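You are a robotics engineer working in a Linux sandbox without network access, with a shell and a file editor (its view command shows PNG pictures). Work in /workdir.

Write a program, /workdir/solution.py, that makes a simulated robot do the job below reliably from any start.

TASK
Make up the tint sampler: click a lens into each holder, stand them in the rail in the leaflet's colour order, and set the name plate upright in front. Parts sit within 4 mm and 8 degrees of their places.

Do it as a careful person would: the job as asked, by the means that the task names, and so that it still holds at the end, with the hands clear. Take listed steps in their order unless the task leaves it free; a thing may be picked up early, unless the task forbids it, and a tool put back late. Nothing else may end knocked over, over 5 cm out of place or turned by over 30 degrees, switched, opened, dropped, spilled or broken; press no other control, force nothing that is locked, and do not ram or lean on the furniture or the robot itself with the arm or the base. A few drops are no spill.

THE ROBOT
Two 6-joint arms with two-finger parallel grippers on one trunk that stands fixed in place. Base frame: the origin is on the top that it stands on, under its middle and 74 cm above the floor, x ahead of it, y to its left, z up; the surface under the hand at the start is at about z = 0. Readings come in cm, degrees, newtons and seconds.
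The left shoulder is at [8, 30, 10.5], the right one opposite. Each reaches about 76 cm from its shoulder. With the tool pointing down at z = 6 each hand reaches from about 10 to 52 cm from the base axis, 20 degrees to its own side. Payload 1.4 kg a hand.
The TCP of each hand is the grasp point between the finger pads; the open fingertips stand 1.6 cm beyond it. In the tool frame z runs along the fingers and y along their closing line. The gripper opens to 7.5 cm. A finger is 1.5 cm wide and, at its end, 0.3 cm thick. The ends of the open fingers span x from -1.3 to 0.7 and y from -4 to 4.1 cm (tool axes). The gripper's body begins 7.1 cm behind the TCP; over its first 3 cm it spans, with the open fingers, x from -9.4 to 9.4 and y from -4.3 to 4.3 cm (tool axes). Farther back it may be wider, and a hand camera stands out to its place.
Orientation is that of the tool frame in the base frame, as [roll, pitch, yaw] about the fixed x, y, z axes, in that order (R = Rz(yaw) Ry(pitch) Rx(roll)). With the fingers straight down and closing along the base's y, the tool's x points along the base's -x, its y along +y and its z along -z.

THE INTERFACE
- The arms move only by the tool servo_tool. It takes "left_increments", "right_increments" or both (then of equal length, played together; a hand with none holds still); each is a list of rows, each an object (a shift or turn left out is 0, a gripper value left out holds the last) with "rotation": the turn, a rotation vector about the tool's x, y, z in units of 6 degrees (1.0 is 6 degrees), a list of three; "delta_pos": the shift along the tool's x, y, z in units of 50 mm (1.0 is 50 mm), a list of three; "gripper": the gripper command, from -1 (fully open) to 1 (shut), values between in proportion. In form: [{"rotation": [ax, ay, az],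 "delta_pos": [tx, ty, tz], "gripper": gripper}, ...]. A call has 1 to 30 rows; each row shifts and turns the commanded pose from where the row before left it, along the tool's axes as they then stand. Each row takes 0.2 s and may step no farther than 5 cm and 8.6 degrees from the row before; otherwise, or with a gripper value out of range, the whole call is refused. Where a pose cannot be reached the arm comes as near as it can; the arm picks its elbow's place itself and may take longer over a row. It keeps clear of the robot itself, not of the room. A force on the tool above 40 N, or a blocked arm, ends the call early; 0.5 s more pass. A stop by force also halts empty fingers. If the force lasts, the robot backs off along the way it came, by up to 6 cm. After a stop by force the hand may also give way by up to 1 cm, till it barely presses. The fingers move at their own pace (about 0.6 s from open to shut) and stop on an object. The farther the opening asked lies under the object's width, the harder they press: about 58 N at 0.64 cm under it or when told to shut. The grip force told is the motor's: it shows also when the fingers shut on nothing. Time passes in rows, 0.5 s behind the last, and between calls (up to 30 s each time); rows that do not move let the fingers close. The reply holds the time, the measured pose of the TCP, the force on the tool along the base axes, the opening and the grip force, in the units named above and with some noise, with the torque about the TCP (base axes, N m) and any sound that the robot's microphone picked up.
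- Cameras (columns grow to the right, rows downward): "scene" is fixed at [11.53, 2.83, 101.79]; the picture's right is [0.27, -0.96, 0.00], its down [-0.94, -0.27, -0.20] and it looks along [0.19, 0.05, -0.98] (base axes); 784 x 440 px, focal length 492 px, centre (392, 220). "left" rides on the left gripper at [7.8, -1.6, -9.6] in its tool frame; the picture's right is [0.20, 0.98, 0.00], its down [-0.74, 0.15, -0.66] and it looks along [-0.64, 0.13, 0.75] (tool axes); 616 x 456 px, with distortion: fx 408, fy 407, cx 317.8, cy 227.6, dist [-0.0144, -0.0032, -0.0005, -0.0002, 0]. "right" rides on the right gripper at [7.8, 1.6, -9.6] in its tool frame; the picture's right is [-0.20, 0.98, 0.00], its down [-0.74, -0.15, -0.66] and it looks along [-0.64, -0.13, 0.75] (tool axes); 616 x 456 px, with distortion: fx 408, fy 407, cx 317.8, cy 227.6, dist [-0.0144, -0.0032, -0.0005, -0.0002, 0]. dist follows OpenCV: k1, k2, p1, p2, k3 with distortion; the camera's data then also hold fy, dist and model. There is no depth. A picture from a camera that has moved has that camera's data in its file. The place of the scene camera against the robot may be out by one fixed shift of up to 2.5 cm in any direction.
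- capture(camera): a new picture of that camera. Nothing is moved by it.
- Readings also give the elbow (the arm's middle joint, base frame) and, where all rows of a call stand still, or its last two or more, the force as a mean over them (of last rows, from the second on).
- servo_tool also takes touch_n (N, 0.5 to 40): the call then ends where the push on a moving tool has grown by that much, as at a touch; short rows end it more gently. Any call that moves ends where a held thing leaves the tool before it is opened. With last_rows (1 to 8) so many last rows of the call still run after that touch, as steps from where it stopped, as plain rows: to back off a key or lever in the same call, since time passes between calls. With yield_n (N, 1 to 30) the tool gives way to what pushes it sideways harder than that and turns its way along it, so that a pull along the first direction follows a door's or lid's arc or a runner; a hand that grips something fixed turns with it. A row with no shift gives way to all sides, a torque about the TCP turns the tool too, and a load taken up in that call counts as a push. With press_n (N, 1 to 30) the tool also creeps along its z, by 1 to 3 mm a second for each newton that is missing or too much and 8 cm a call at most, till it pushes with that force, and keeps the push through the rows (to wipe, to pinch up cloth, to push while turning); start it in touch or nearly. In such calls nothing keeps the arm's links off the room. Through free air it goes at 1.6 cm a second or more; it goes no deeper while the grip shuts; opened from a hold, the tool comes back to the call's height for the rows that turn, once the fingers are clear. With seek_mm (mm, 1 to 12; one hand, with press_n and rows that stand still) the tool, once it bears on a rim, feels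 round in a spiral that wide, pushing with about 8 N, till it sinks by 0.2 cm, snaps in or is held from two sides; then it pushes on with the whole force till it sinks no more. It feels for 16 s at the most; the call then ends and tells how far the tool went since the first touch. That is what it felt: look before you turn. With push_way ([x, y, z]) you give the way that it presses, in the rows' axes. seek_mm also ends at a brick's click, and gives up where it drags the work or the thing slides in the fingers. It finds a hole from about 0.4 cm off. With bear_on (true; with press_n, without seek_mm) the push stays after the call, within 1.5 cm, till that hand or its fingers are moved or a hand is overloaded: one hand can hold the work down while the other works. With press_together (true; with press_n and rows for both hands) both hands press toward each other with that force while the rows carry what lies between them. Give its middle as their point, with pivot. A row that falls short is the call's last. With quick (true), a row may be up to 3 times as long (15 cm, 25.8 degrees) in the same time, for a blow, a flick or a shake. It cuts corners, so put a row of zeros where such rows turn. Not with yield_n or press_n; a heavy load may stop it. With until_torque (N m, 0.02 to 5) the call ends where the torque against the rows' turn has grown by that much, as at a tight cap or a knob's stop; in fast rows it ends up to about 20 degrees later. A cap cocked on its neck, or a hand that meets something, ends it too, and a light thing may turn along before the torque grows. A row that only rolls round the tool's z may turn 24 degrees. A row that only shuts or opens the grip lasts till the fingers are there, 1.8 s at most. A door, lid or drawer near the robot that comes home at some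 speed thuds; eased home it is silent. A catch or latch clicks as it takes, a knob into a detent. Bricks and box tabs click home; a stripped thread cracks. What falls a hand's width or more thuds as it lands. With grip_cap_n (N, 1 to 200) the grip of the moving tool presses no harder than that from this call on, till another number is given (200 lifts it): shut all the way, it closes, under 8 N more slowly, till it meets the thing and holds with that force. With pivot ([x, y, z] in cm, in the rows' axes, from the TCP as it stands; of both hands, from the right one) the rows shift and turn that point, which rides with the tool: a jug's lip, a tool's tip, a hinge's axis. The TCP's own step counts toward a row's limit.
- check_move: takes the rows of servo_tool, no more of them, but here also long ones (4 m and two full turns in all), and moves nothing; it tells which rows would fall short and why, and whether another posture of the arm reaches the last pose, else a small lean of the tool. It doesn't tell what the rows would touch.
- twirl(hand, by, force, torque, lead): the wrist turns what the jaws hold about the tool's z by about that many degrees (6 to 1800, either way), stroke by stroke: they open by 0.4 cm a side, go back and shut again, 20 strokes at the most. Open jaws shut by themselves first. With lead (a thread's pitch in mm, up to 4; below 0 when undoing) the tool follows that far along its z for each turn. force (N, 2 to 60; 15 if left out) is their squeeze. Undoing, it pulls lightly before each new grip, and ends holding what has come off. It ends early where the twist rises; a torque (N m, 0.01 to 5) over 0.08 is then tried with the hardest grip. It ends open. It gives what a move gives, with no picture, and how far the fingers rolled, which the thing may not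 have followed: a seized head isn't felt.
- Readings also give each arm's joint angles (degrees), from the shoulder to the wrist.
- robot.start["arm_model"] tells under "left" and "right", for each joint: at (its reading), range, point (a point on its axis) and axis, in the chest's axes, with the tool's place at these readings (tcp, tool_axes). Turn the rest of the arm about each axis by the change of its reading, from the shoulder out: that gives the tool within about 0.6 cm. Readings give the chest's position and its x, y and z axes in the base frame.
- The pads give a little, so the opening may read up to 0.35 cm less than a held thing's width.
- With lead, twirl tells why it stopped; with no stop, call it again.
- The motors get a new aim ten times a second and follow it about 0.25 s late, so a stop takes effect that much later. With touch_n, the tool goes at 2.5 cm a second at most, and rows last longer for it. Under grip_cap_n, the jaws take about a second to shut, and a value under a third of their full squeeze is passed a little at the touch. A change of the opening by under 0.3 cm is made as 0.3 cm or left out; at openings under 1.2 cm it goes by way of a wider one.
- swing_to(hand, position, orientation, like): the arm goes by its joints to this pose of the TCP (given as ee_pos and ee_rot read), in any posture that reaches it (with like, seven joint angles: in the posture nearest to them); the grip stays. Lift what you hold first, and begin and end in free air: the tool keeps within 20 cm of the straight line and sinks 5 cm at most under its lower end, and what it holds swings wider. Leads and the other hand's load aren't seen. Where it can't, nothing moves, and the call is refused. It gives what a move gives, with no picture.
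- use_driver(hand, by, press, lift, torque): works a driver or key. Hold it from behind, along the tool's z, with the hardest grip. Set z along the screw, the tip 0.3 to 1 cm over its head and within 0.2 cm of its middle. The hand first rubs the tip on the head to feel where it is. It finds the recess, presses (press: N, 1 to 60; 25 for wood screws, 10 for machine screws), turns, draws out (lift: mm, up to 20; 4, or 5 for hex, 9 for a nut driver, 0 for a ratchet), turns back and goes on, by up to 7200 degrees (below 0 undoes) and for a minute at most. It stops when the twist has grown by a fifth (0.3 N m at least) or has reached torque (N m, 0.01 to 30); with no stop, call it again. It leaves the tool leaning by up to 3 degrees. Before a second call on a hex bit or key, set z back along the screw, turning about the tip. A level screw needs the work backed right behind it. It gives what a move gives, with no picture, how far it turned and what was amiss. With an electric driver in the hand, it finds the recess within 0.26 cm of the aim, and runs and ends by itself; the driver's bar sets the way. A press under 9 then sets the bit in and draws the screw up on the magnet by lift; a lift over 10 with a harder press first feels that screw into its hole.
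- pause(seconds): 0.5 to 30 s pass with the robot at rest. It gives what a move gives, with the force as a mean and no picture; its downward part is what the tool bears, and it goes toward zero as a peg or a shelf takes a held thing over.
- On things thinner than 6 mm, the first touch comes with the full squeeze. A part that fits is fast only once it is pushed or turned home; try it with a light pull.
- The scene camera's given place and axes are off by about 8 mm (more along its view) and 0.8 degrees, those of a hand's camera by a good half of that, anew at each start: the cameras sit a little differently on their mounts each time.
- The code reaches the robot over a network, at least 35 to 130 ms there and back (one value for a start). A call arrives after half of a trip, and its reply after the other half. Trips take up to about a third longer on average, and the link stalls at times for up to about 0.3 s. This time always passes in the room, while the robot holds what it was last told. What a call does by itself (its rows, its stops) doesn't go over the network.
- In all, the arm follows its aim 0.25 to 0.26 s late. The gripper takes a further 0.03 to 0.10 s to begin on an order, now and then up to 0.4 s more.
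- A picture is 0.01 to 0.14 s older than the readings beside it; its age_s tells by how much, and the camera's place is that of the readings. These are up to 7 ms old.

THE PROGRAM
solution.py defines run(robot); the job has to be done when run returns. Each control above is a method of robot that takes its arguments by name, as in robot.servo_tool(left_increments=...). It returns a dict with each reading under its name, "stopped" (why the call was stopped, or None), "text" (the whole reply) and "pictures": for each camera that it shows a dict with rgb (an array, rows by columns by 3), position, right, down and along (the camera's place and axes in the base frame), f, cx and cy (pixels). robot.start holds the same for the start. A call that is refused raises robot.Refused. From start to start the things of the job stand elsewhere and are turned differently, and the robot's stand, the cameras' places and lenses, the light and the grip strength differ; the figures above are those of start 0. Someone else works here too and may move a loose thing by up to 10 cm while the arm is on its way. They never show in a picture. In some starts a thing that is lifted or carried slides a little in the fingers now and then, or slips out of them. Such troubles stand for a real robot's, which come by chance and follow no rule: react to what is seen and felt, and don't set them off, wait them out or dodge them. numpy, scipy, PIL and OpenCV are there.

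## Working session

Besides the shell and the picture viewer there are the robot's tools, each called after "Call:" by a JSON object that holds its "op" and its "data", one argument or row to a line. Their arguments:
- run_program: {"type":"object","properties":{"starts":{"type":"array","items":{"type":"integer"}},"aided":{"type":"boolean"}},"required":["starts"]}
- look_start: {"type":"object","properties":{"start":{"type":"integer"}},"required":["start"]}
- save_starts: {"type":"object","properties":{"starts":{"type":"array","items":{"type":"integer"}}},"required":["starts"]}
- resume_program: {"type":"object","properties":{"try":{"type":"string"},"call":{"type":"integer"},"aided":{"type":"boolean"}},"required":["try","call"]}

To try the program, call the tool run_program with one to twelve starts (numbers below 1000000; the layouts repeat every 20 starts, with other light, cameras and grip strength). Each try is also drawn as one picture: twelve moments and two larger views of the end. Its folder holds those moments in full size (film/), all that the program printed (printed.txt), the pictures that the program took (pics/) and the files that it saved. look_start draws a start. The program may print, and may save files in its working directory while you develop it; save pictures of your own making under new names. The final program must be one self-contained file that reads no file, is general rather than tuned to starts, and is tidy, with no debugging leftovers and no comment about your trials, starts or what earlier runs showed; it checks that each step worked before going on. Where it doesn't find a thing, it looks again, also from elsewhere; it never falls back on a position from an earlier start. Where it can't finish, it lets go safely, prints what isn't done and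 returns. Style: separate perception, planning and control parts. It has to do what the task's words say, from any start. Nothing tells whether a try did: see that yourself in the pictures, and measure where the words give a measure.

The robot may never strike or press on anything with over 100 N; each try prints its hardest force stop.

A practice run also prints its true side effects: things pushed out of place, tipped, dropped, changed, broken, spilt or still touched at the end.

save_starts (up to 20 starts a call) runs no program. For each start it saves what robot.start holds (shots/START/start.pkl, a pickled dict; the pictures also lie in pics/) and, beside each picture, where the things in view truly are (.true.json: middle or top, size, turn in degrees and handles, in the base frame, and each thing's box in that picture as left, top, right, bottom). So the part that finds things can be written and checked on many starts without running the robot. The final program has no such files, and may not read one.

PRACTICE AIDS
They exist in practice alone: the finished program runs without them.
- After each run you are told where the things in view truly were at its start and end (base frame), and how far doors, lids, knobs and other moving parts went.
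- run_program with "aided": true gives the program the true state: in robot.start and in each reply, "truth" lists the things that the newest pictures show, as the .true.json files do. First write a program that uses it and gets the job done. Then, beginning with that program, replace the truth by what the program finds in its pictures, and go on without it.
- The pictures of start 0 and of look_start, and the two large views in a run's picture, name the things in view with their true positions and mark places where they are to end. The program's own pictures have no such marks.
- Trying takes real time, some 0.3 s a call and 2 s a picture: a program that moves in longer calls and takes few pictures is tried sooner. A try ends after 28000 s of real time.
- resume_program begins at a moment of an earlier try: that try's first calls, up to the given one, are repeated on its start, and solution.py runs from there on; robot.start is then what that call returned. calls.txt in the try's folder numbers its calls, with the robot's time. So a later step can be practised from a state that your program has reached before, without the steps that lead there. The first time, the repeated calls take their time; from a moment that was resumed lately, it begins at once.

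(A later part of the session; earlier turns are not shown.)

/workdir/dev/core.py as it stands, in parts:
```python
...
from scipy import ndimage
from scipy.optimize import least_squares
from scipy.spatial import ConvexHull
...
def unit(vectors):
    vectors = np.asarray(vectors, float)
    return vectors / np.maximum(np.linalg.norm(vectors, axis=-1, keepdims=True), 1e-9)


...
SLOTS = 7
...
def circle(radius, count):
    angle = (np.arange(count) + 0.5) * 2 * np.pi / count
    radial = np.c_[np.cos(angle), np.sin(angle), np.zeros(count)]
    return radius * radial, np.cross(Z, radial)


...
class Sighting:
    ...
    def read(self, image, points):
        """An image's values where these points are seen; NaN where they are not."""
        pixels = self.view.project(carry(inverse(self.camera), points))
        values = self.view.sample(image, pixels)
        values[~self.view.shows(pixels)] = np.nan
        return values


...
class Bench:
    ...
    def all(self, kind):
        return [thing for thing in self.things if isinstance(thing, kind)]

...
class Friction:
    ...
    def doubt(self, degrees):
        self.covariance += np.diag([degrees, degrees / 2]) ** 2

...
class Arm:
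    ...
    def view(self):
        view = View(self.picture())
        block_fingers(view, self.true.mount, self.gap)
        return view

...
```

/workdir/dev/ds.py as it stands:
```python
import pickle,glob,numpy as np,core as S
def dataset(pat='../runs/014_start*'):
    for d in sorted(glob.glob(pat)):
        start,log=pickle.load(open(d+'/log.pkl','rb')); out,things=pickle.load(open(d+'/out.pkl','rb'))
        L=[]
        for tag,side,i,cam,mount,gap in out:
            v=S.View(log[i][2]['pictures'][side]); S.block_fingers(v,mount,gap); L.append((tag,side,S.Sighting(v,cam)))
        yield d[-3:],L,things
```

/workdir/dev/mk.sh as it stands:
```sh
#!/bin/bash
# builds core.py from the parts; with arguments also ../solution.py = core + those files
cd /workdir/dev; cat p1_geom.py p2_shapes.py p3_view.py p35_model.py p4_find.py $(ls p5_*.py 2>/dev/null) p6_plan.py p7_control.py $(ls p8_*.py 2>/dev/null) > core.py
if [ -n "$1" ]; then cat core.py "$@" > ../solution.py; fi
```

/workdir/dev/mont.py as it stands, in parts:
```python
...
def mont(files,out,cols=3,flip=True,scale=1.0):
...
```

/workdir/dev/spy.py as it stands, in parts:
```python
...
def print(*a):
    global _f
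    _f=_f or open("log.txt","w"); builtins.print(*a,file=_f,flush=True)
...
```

View /workdir/dev/m1.png

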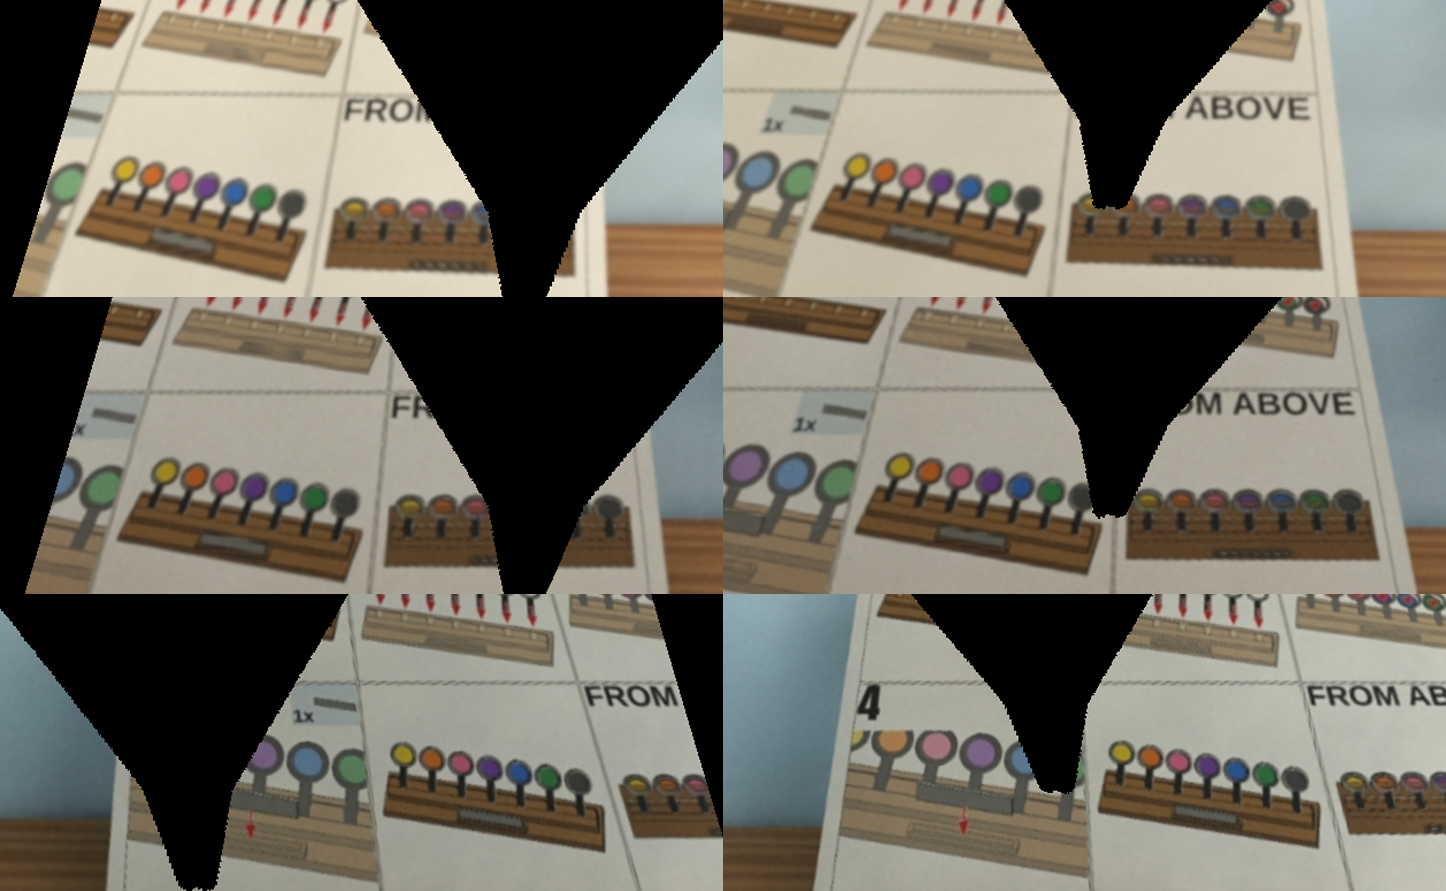

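```bash
cd /workdir/dev; export OMP_NUM_THREADS=1 OPENBLAS_NUM_THREADS=1; sed -i 's/from scipy.optimize import least_squares/from scipy.optimize import least_squares, linear_sum_assignment/' p1_geom.py; cat > p5_leaflet.py <<'E'


# ======================================================================================
# Perception: reading the leaflet
# ======================================================================================

PAGE_CELL = 0.14
PAGE_FOOT = np.array([19.0, 0.0, 0.0])
PAGE_UP = unit([0.35, 0.0, 1.0])


def tint_distance(first, second):
    """How unlike two tints are; the hue counts for more than the depth."""
    difference = first - second
    return np.linalg.norm(difference - 0.6 * difference.mean(-1, keepdims=True), axis=-1)


def leaflet_tints(sighting, tints):
    """The tints, from left to right, of the row of holders over a rail that has these tints most nearly."""
    down, right = np.meshgrid(np.arange(-22.0, 4.0, PAGE_CELL), np.arange(-28.0, 28.0, PAGE_CELL), indexing='ij')
    page = np.log(sighting.read(sighting.view.smooth, PAGE_FOOT - down[..., None] * PAGE_UP - right[..., None] * Y) + 5)
    above = np.nan_to_num(np.roll(cv2.blur(page, (5, 5)), int(1.7 / PAGE_CELL), axis=0))
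    taken = cv2.blur(above - page, (3, 3))
    unlike = [np.nan_to_num(tint_distance(taken, tint), nan=9.0).astype(np.float32) for tint in tints]
    nearby = np.array([cv2.erode(chart, np.ones((3, 3))) for chart in unlike])
    no_rail = np.nan_to_num(np.clip(0.8 - above + np.roll(page, -int(2.0 / PAGE_CELL), axis=0), 0, 1)[..., 2], nan=0.5)
    rim = int(9.0 / PAGE_CELL)
    padded = np.pad(np.r_[nearby, no_rail[None]], ((0, 0), (rim // 3, rim // 3), (rim, rim)), constant_values=9.0)
    best = (np.inf, None)
    for spacing, slope in itertools.product(np.geomspace(1.2, 2.7, 18), np.arange(-0.1, 0.3, 0.05)):
        offsets = np.round(np.outer(np.arange(SLOTS) - SLOTS // 2, (slope, 1)) * spacing / PAGE_CELL).astype(int)
        row = np.array([padded[:, i:i + page.shape[0], j:j + page.shape[1]] for i, j in offsets + (rim // 3, rim)])
        cost = row[:, :-1].min(0).sum(0) + row[:, :-1].min(1).sum(0) + row[:, -1].sum(0)
        middle = np.unravel_index(cost.argmin(), cost.shape)
        best = min(best, (cost[middle], offsets + middle), key=lambda option: option[0])
    return np.array([np.median(taken[max(0, i - 1):i + 2, max(0, j - 1):j + 2].reshape(-1, 3), axis=0) for i, j in best[1]])


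def slots_by_colour(sighting, tints):
    """The slot that the leaflet gives to each of these tints, or None if this picture leaves a doubt."""
    unlike = tint_distance(np.array(tints)[:, None], leaflet_tints(sighting, tints)[None])
    if not np.isfinite(unlike).all():
        return None
    lenses, slots = linear_sum_assignment(unlike)
    is_plain = (unlike.argmin(0)[slots] == lenses).all() and unlike[lenses, slots].max() < 0.5
    return slots if is_plain else None
E
./mk.sh; cat > g7.py <<'E'
from ds import *
from core import *
import time
np.set_printoptions(precision=2,suppress=True,linewidth=200)
truth={(2.5,34.5):0,(2.5,-27):1,(-5,27):2,(-5,-34.5):3,(2.5,27):4,(-5,-27):5,(-5,34.5):6}
P=[];T=[]
for n,L,things in dataset():
    ls=[(min(truth,key=lambda k:np.linalg.norm(f[:2,3]-k)),t) for name,f,t in things if name=='lens']
    ls.sort(key=lambda a:truth[a[0]]); tints=np.array([t for _,t in ls]); T.append(tints); o=[]
    for tag,side,s in L:
        if tag=='leaflet':
            t0=time.time(); lt=leaflet_tints(s,tints); u=tint_distance(tints[:,None],lt[None])
            sl=linear_sum_assignment(np.nan_to_num(u,nan=9))[1]; plain=(u.argmin(0)[sl]==np.arange(7)).all()
            o.append(f"{''.join(map(str,sl))} {'P' if plain else '-'} {u[np.arange(7),sl].max():.2f}")
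            if (sl==np.arange(7)).all() and u.diagonal().max()<0.5: P.append(lt)
    print(n,' | '.join(o),round(time.time()-t0,2))
print(np.c_[np.mean(T,0),np.std(T,0),np.mean(P,0),np.std(P,0)])
print(tint_distance(np.mean(T,0)[:,None],np.mean(P,0)[None]))
E
python3 g7.py
```

```text
100 0123456 P 0.26 | 2345160 - 0.96 | 0123456 - 0.39 | 4610235 - 0.79 0.63
103 0123456 P 0.26 | 0123564 - 0.40 | 3012456 - 0.81 | 3654012 - 0.79 0.87
106 0124563 - 0.52 | 4513062 - 0.82 | 0123456 - 0.42 | 2501346 - 0.83 0.64
107 3456201 - 0.92 | 3654012 - 1.19 | 0123456 - 0.46 | 3012456 - 0.90 0.73
108 0123456 - 1.23 | 4561032 - 0.93 | 2341506 - 0.60 | 0123456 - 0.49 0.71
109 3025614 - 0.69 | 0123465 - 0.52 | 0123456 - 1.16 | 0415623 - 0.58 0.69
110 4631025 - 1.77 | 4012356 - 0.76 | 5301462 - nan | 0123456 - 0.64 0.7
112 0124635 - 0.84 | 0123456 - 0.48 | 0123456 P 0.29 | 4560123 - 0.71 0.64
114 1624053 - 0.87 | 3012456 - 0.74 | 0123456 P 0.14 | 3456012 - 0.76 0.7
117 2345610 - 0.91 | 3610245 - 0.95 | 3452016 - 0.94 | 0123456 - 0.72 0.64
118 0123456 P 0.18 | 4563012 - 0.69 | 0126453 - 0.95 | 0123456 - 0.62 0.72
119 5620134 - 0.98 | 0124563 - 0.60 | 0123456 P 0.16 | 0521346 - 1.51 0.73
[[0.03 0.16 1.07 0.08 0.07 0.08 0.3  0.41 1.11 0.14 0.14 0.12]
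 [0.05 0.67 1.4  0.09 0.09 0.13 0.27 0.75 1.29 0.15 0.08 0.05]
 [0.06 0.72 0.45 0.08 0.08 0.07 0.27 0.8  0.6  0.15 0.07 0.14]
 [0.54 0.79 0.26 0.14 0.16 0.1  0.77 1.09 0.52 0.08 0.01 0.17]
 [1.26 0.72 0.12 0.08 0.07 0.08 1.21 0.82 0.39 0.09 0.08 0.2 ]
 [1.26 0.51 1.01 0.28 0.14 0.2  1.18 0.66 1.04 0.07 0.14 0.06]
 [1.13 1.1  1.05 0.07 0.06 0.06 1.04 1.02 1.   0.04 0.03 0.03]]
[[0.23 0.38 0.8  1.17 1.39 0.92 0.93]
 [0.44 0.24 0.8  1.21 1.54 1.12 1.01]
 [0.7  0.65 0.14 0.52 0.97 0.91 0.64]
 [0.95 0.99 0.44 0.19 0.53 0.75 0.5 ]
 [1.4  1.52 1.08 0.71 0.23 0.82 0.8 ]
 [0.82 1.02 0.94 0.87 0.67 0.16 0.53]
 [0.75 0.81 0.56 0.43 0.56 0.38 0.06]]
```

```bash
cd /workdir/dev; export OMP_NUM_THREADS=1 OPENBLAS_NUM_THREADS=1; cat > g8.py <<'E'
from ds import *
import core,inspect,mont,sys
from core import *
src=inspect.getsource(core.leaflet_tints).replace("    return np.array([np.median","    global DBG; DBG=(page,best)\n    return np.array([np.median")
G=dict(vars(core)); exec(src,G); ims=[]
for n,L,things in dataset():
    if n not in sys.argv[1:]: continue
    tints=np.array([t for name,f,t in things if name=='lens'])
    for tag,side,s in L:
        if tag=='leaflet':
            G['leaflet_tints'](s,tints); page,best=G['DBG']
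            im=np.nan_to_num(np.exp(page)-5).clip(0,255).astype(np.uint8)[:,:,::-1]; im=cv2.resize(im,None,fx=1.8,fy=1.8)
            for i,j in best[1]: cv2.circle(im,(int((j+.5)*1.8),int((i+.5)*1.8)),2,(255,255,255),-1)
            cv2.putText(im,f'{n} {best[0]:.2f}',(5,20),0,0.6,(0,255,255)); ims.append(im)
mont.mont(ims,'m1.png',2,False,1.0)
E
python3 g8.py 106 117
```

```text
(no output)
```

View /workdir/dev/m1.png

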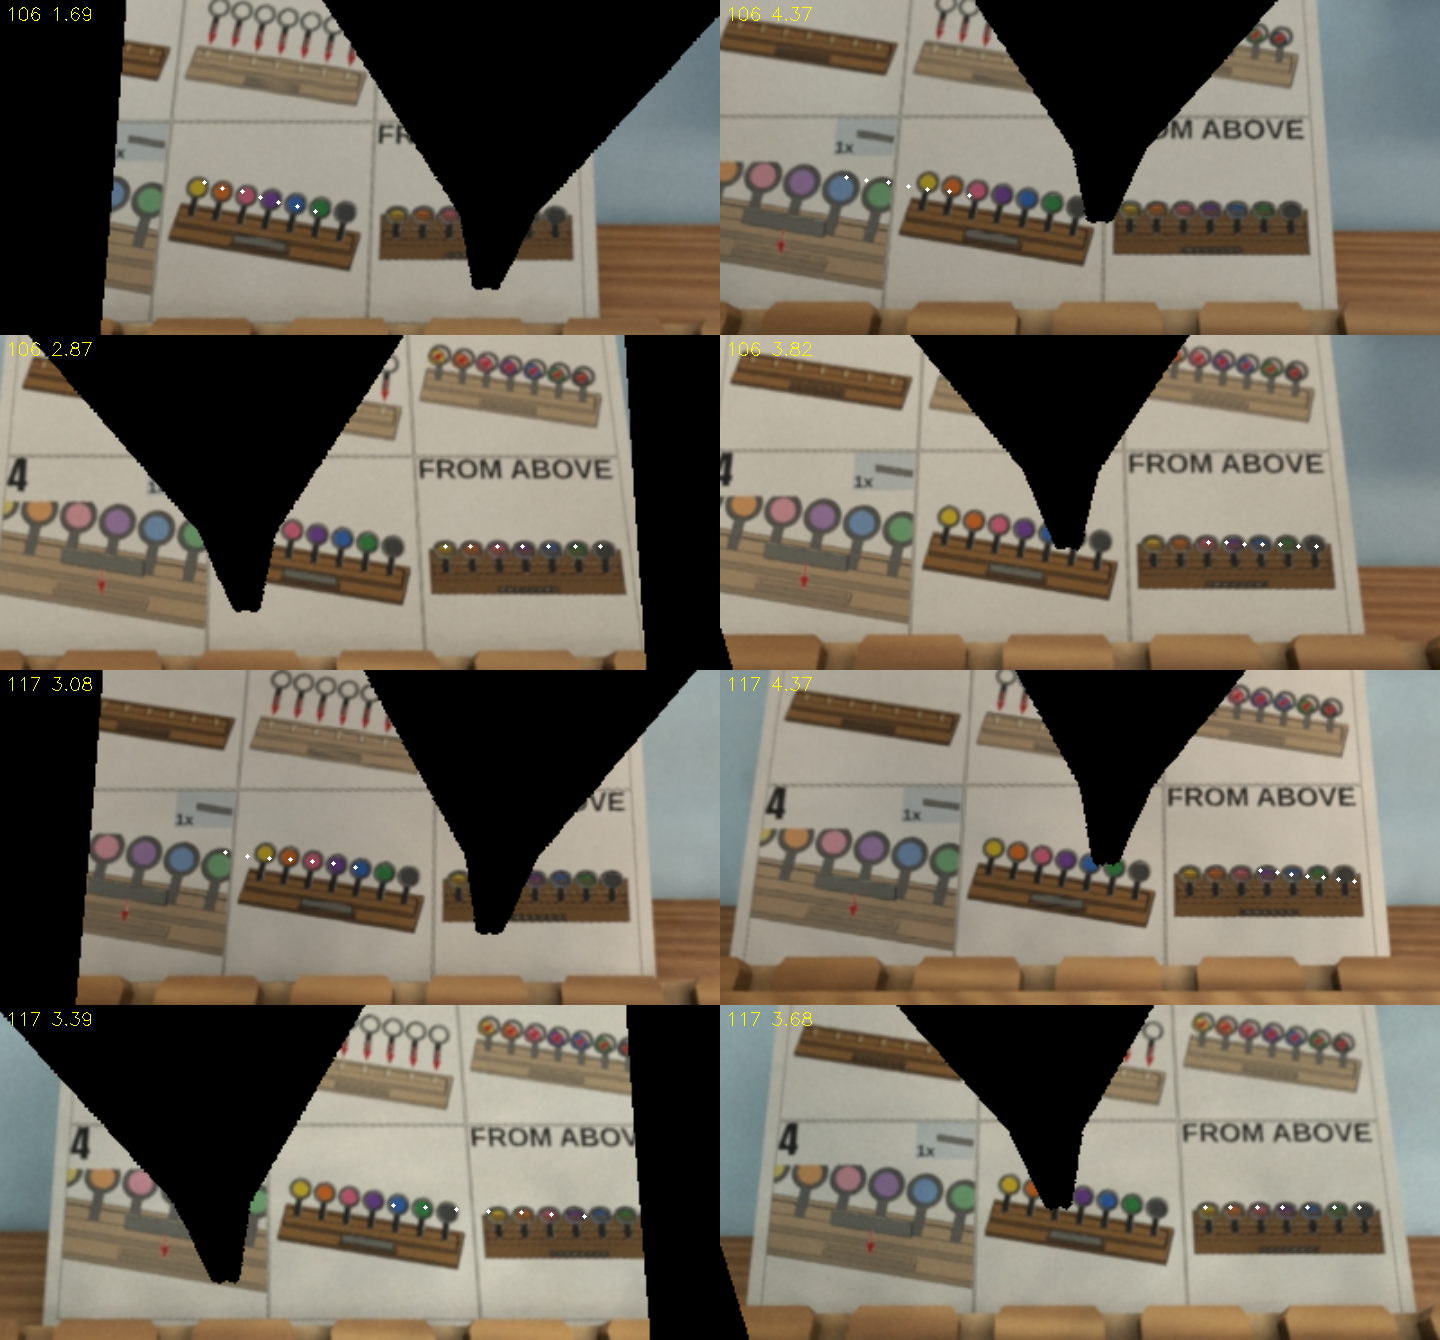

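```bash
cd /workdir/dev; export OMP_NUM_THREADS=1 OPENBLAS_NUM_THREADS=1; cat > p5_leaflet.py <<'E'


# ======================================================================================
# Perception: reading the leaflet
# ======================================================================================

PAGE_CELL = 0.12
PAGE_FOOT = np.array([19.0, 0.0, 0.0])
PAGE_UP = unit([0.35, 0.0, 1.0])

# Where a drawn holder that stands in the rail has bare paper and where ink: down and right of the
# middle of its lens, in units of the holders' spacing.
PAPER_PROBES = np.array([(-0.72, 0.0), (-0.6, -0.5), (-0.5, 0.5), (0.5, -0.56), (0.62, 0.44)])
INK_PROBES = np.array([(0.0, 0.0), (-0.25, 0.0), (0.25, 0.0), (0.0, -0.25), (0.0, 0.25), (1.2, -0.1)])


def moved_copies(chart, offsets):
    """For each offset, the chart's values that far down and right of every cell."""
    rim = np.abs(offsets).max()
    padded = np.pad(chart, rim, constant_values=np.nan)
    return np.array([padded[i:i + chart.shape[0], j:j + chart.shape[1]] for i, j in offsets + rim])


def drawn_row(paleness):
    """The cells of the lenses, from left to right, in the drawing of the finished rail, and their spacing."""
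    best = (0.15, None, None, None)
    for spacing in np.geomspace(1.25, 2.7, 20) / PAGE_CELL:
        paper, ink = (moved_copies(paleness, np.round(spacing * probes).astype(int))
                      for probes in (PAPER_PROBES, INK_PROBES))
        likeness = np.nan_to_num(np.sort(paper, axis=0)[1] - ink.max(0) + 0 * paper.sum(0))
        nearby = cv2.dilate(likeness, np.ones((3, 3)))
        for slope in np.arange(-0.1, 0.31, 0.04):
            offsets = np.round(np.outer(np.arange(SLOTS) - SLOTS // 2, (slope, 1)) * spacing).astype(int)
            row = moved_copies(nearby, offsets)
            merit = np.nan_to_num(np.minimum(2 * row.min(0), row.mean(0)))
            middle = np.unravel_index(merit.argmax(), merit.shape)
            best = max(best, (merit[middle], offsets + middle, spacing), key=lambda option: option[0])
    return best[1:3]


def leaflet_tints(sighting):
    """The tints of the finished sampler in the leaflet, from left to right; None if the picture does not show them."""
    down, right = np.meshgrid(np.arange(-22.0, 4.0, PAGE_CELL), np.arange(-28.0, 28.0, PAGE_CELL), indexing='ij')
    page = np.log(sighting.read(sighting.view.smooth, PAGE_FOOT - down[..., None] * PAGE_UP - right[..., None] * Y) + 5)
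    cells, spacing = drawn_row(cv2.GaussianBlur(page.min(2), (3, 3), 0))
    if cells is None:
        return None
    paper = np.nanmedian([page[i - int(0.85 * spacing), j] for i, j in cells], axis=0)
    return np.array([paper - np.nanmedian(page[i - 2:i + 3, j - 2:j + 3], axis=(0, 1)) for i, j in cells])


def tint_distance(first, second):
    """How unlike two tints are; the hue counts for more than the depth."""
    difference = first - second
    return np.linalg.norm(difference - 0.6 * difference.mean(-1, keepdims=True), axis=-1)


def slots_by_colour(tints, printed):
    """The slot that each tint has among the printed ones, or None if that is in doubt."""
    unlike = tint_distance(np.array(tints)[:, None], printed[None])
    lenses, slots = linear_sum_assignment(unlike)
    matched = unlike[:, slots]
    swaps = matched + matched.T - matched.diagonal()[:, None] - matched.diagonal()[None]
    return slots if swaps[~np.eye(len(slots), dtype=bool)].min() > 0.2 and matched.diagonal().max() < 0.7 else None
E
./mk.sh; cat > g7.py <<'E'
from ds import *
from core import *
import time,core,inspect,mont
np.set_printoptions(precision=2,suppress=True,linewidth=200)
truth={(2.5,34.5):0,(2.5,-27):1,(-5,27):2,(-5,-34.5):3,(2.5,27):4,(-5,-27):5,(-5,34.5):6}
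src=inspect.getsource(core.leaflet_tints).replace("    if cells is None","    global DBG; DBG=(page,cells)\n    if cells is None")
G=dict(vars(core)); exec(src,G); ims=[]
P=[];T=[]
for n,L,things in dataset():
    ls=[(min(truth,key=lambda k:np.linalg.norm(f[:2,3]-k)),t) for name,f,t in things if name=='lens']
    ls.sort(key=lambda a:truth[a[0]]); tints=np.array([t for _,t in ls]); T.append(tints); o=[]
    for tag,side,s in L:
        if tag=='leaflet':
            t0=time.time(); lt=G['leaflet_tints'](s); page,cells=G['DBG']
            im=np.nan_to_num(np.exp(page)-5).clip(0,255).astype(np.uint8)[:,:,::-1].copy()
            for i,j in ([] if cells is None else cells): cv2.circle(im,(int(j),int(i)),1,(255,255,255),-1)
            ims.append(im[75:185,60:400])
            if lt is None: o.append('none'); continue
            u=tint_distance(tints[:,None],lt[None]); sl=linear_sum_assignment(u)[1]
            m=u[:,sl]; sw=m+m.T-m.diagonal()[:,None]-m.diagonal()[None]
            o.append(f"{''.join(map(str,sl))} {sw[~np.eye(7,dtype=bool)].min():.2f} {u[np.arange(7),sl].max():.2f}")
            if (sl==np.arange(7)).all(): P.append(lt)
    print(n,' | '.join(o),round(time.time()-t0,2))
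print(np.c_[np.mean(T,0),np.std(T,0),np.mean(P,0),np.std(P,0)])
mont.mont(ims,'m1.png',4,False,1.0)
E
python3 g7.py
```

```text
100 0123456 0.61 0.14 | 0123456 0.56 0.15 | 0123456 0.13 0.65 | none 0.52
103 0123456 0.49 0.30 | 0123456 0.50 0.30 | 0123645 0.04 0.78 | 0123456 0.54 0.28 0.5
106 0123456 0.50 0.27 | none | 0134256 0.02 1.07 | none 0.54
107 0123456 0.62 0.17 | none | 0123456 0.04 0.67 | 0126345 0.01 0.74 0.5
108 0123456 0.56 0.25 | none | 0123456 0.09 0.69 | 0123456 0.04 0.80 0.53
109 none | 0123456 0.13 0.67 | 0123456 0.31 0.48 | 5132406 0.04 0.83 0.57
110 none | none | 0123456 0.59 0.22 | 5134206 0.03 1.10 0.58
112 none | 0123456 0.15 0.63 | 0123456 0.49 0.19 | 0123456 0.41 0.23 0.58
114 none | 1234056 0.01 0.88 | 0123456 0.59 0.18 | 0123456 0.44 0.26 0.6
117 0123456 0.53 0.26 | none | 0123456 0.46 0.26 | 0123456 0.16 0.78 0.56
118 0123456 0.60 0.21 | none | 5123406 0.02 0.91 | 0123456 0.03 0.92 0.6
119 none | 2034651 0.02 0.83 | 0123456 0.59 0.18 | 0123456 0.54 0.20 0.6
[[0.03 0.16 1.07 0.08 0.07 0.08 0.16 0.3  1.15 0.09 0.12 0.28]
 [0.05 0.67 1.4  0.09 0.09 0.13 0.15 0.7  1.27 0.06 0.04 0.27]
 [0.06 0.72 0.45 0.08 0.08 0.07 0.14 0.75 0.52 0.07 0.04 0.08]
 [0.54 0.79 0.26 0.14 0.16 0.1  0.61 1.07 0.42 0.13 0.07 0.13]
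 [1.26 0.72 0.12 0.08 0.07 0.08 1.12 0.76 0.27 0.32 0.04 0.16]
 [1.26 0.51 1.01 0.28 0.14 0.2  1.14 0.56 0.99 0.27 0.08 0.07]
 [1.13 1.1  1.05 0.07 0.06 0.06 0.96 0.98 0.95 0.14 0.09 0.08]]
```

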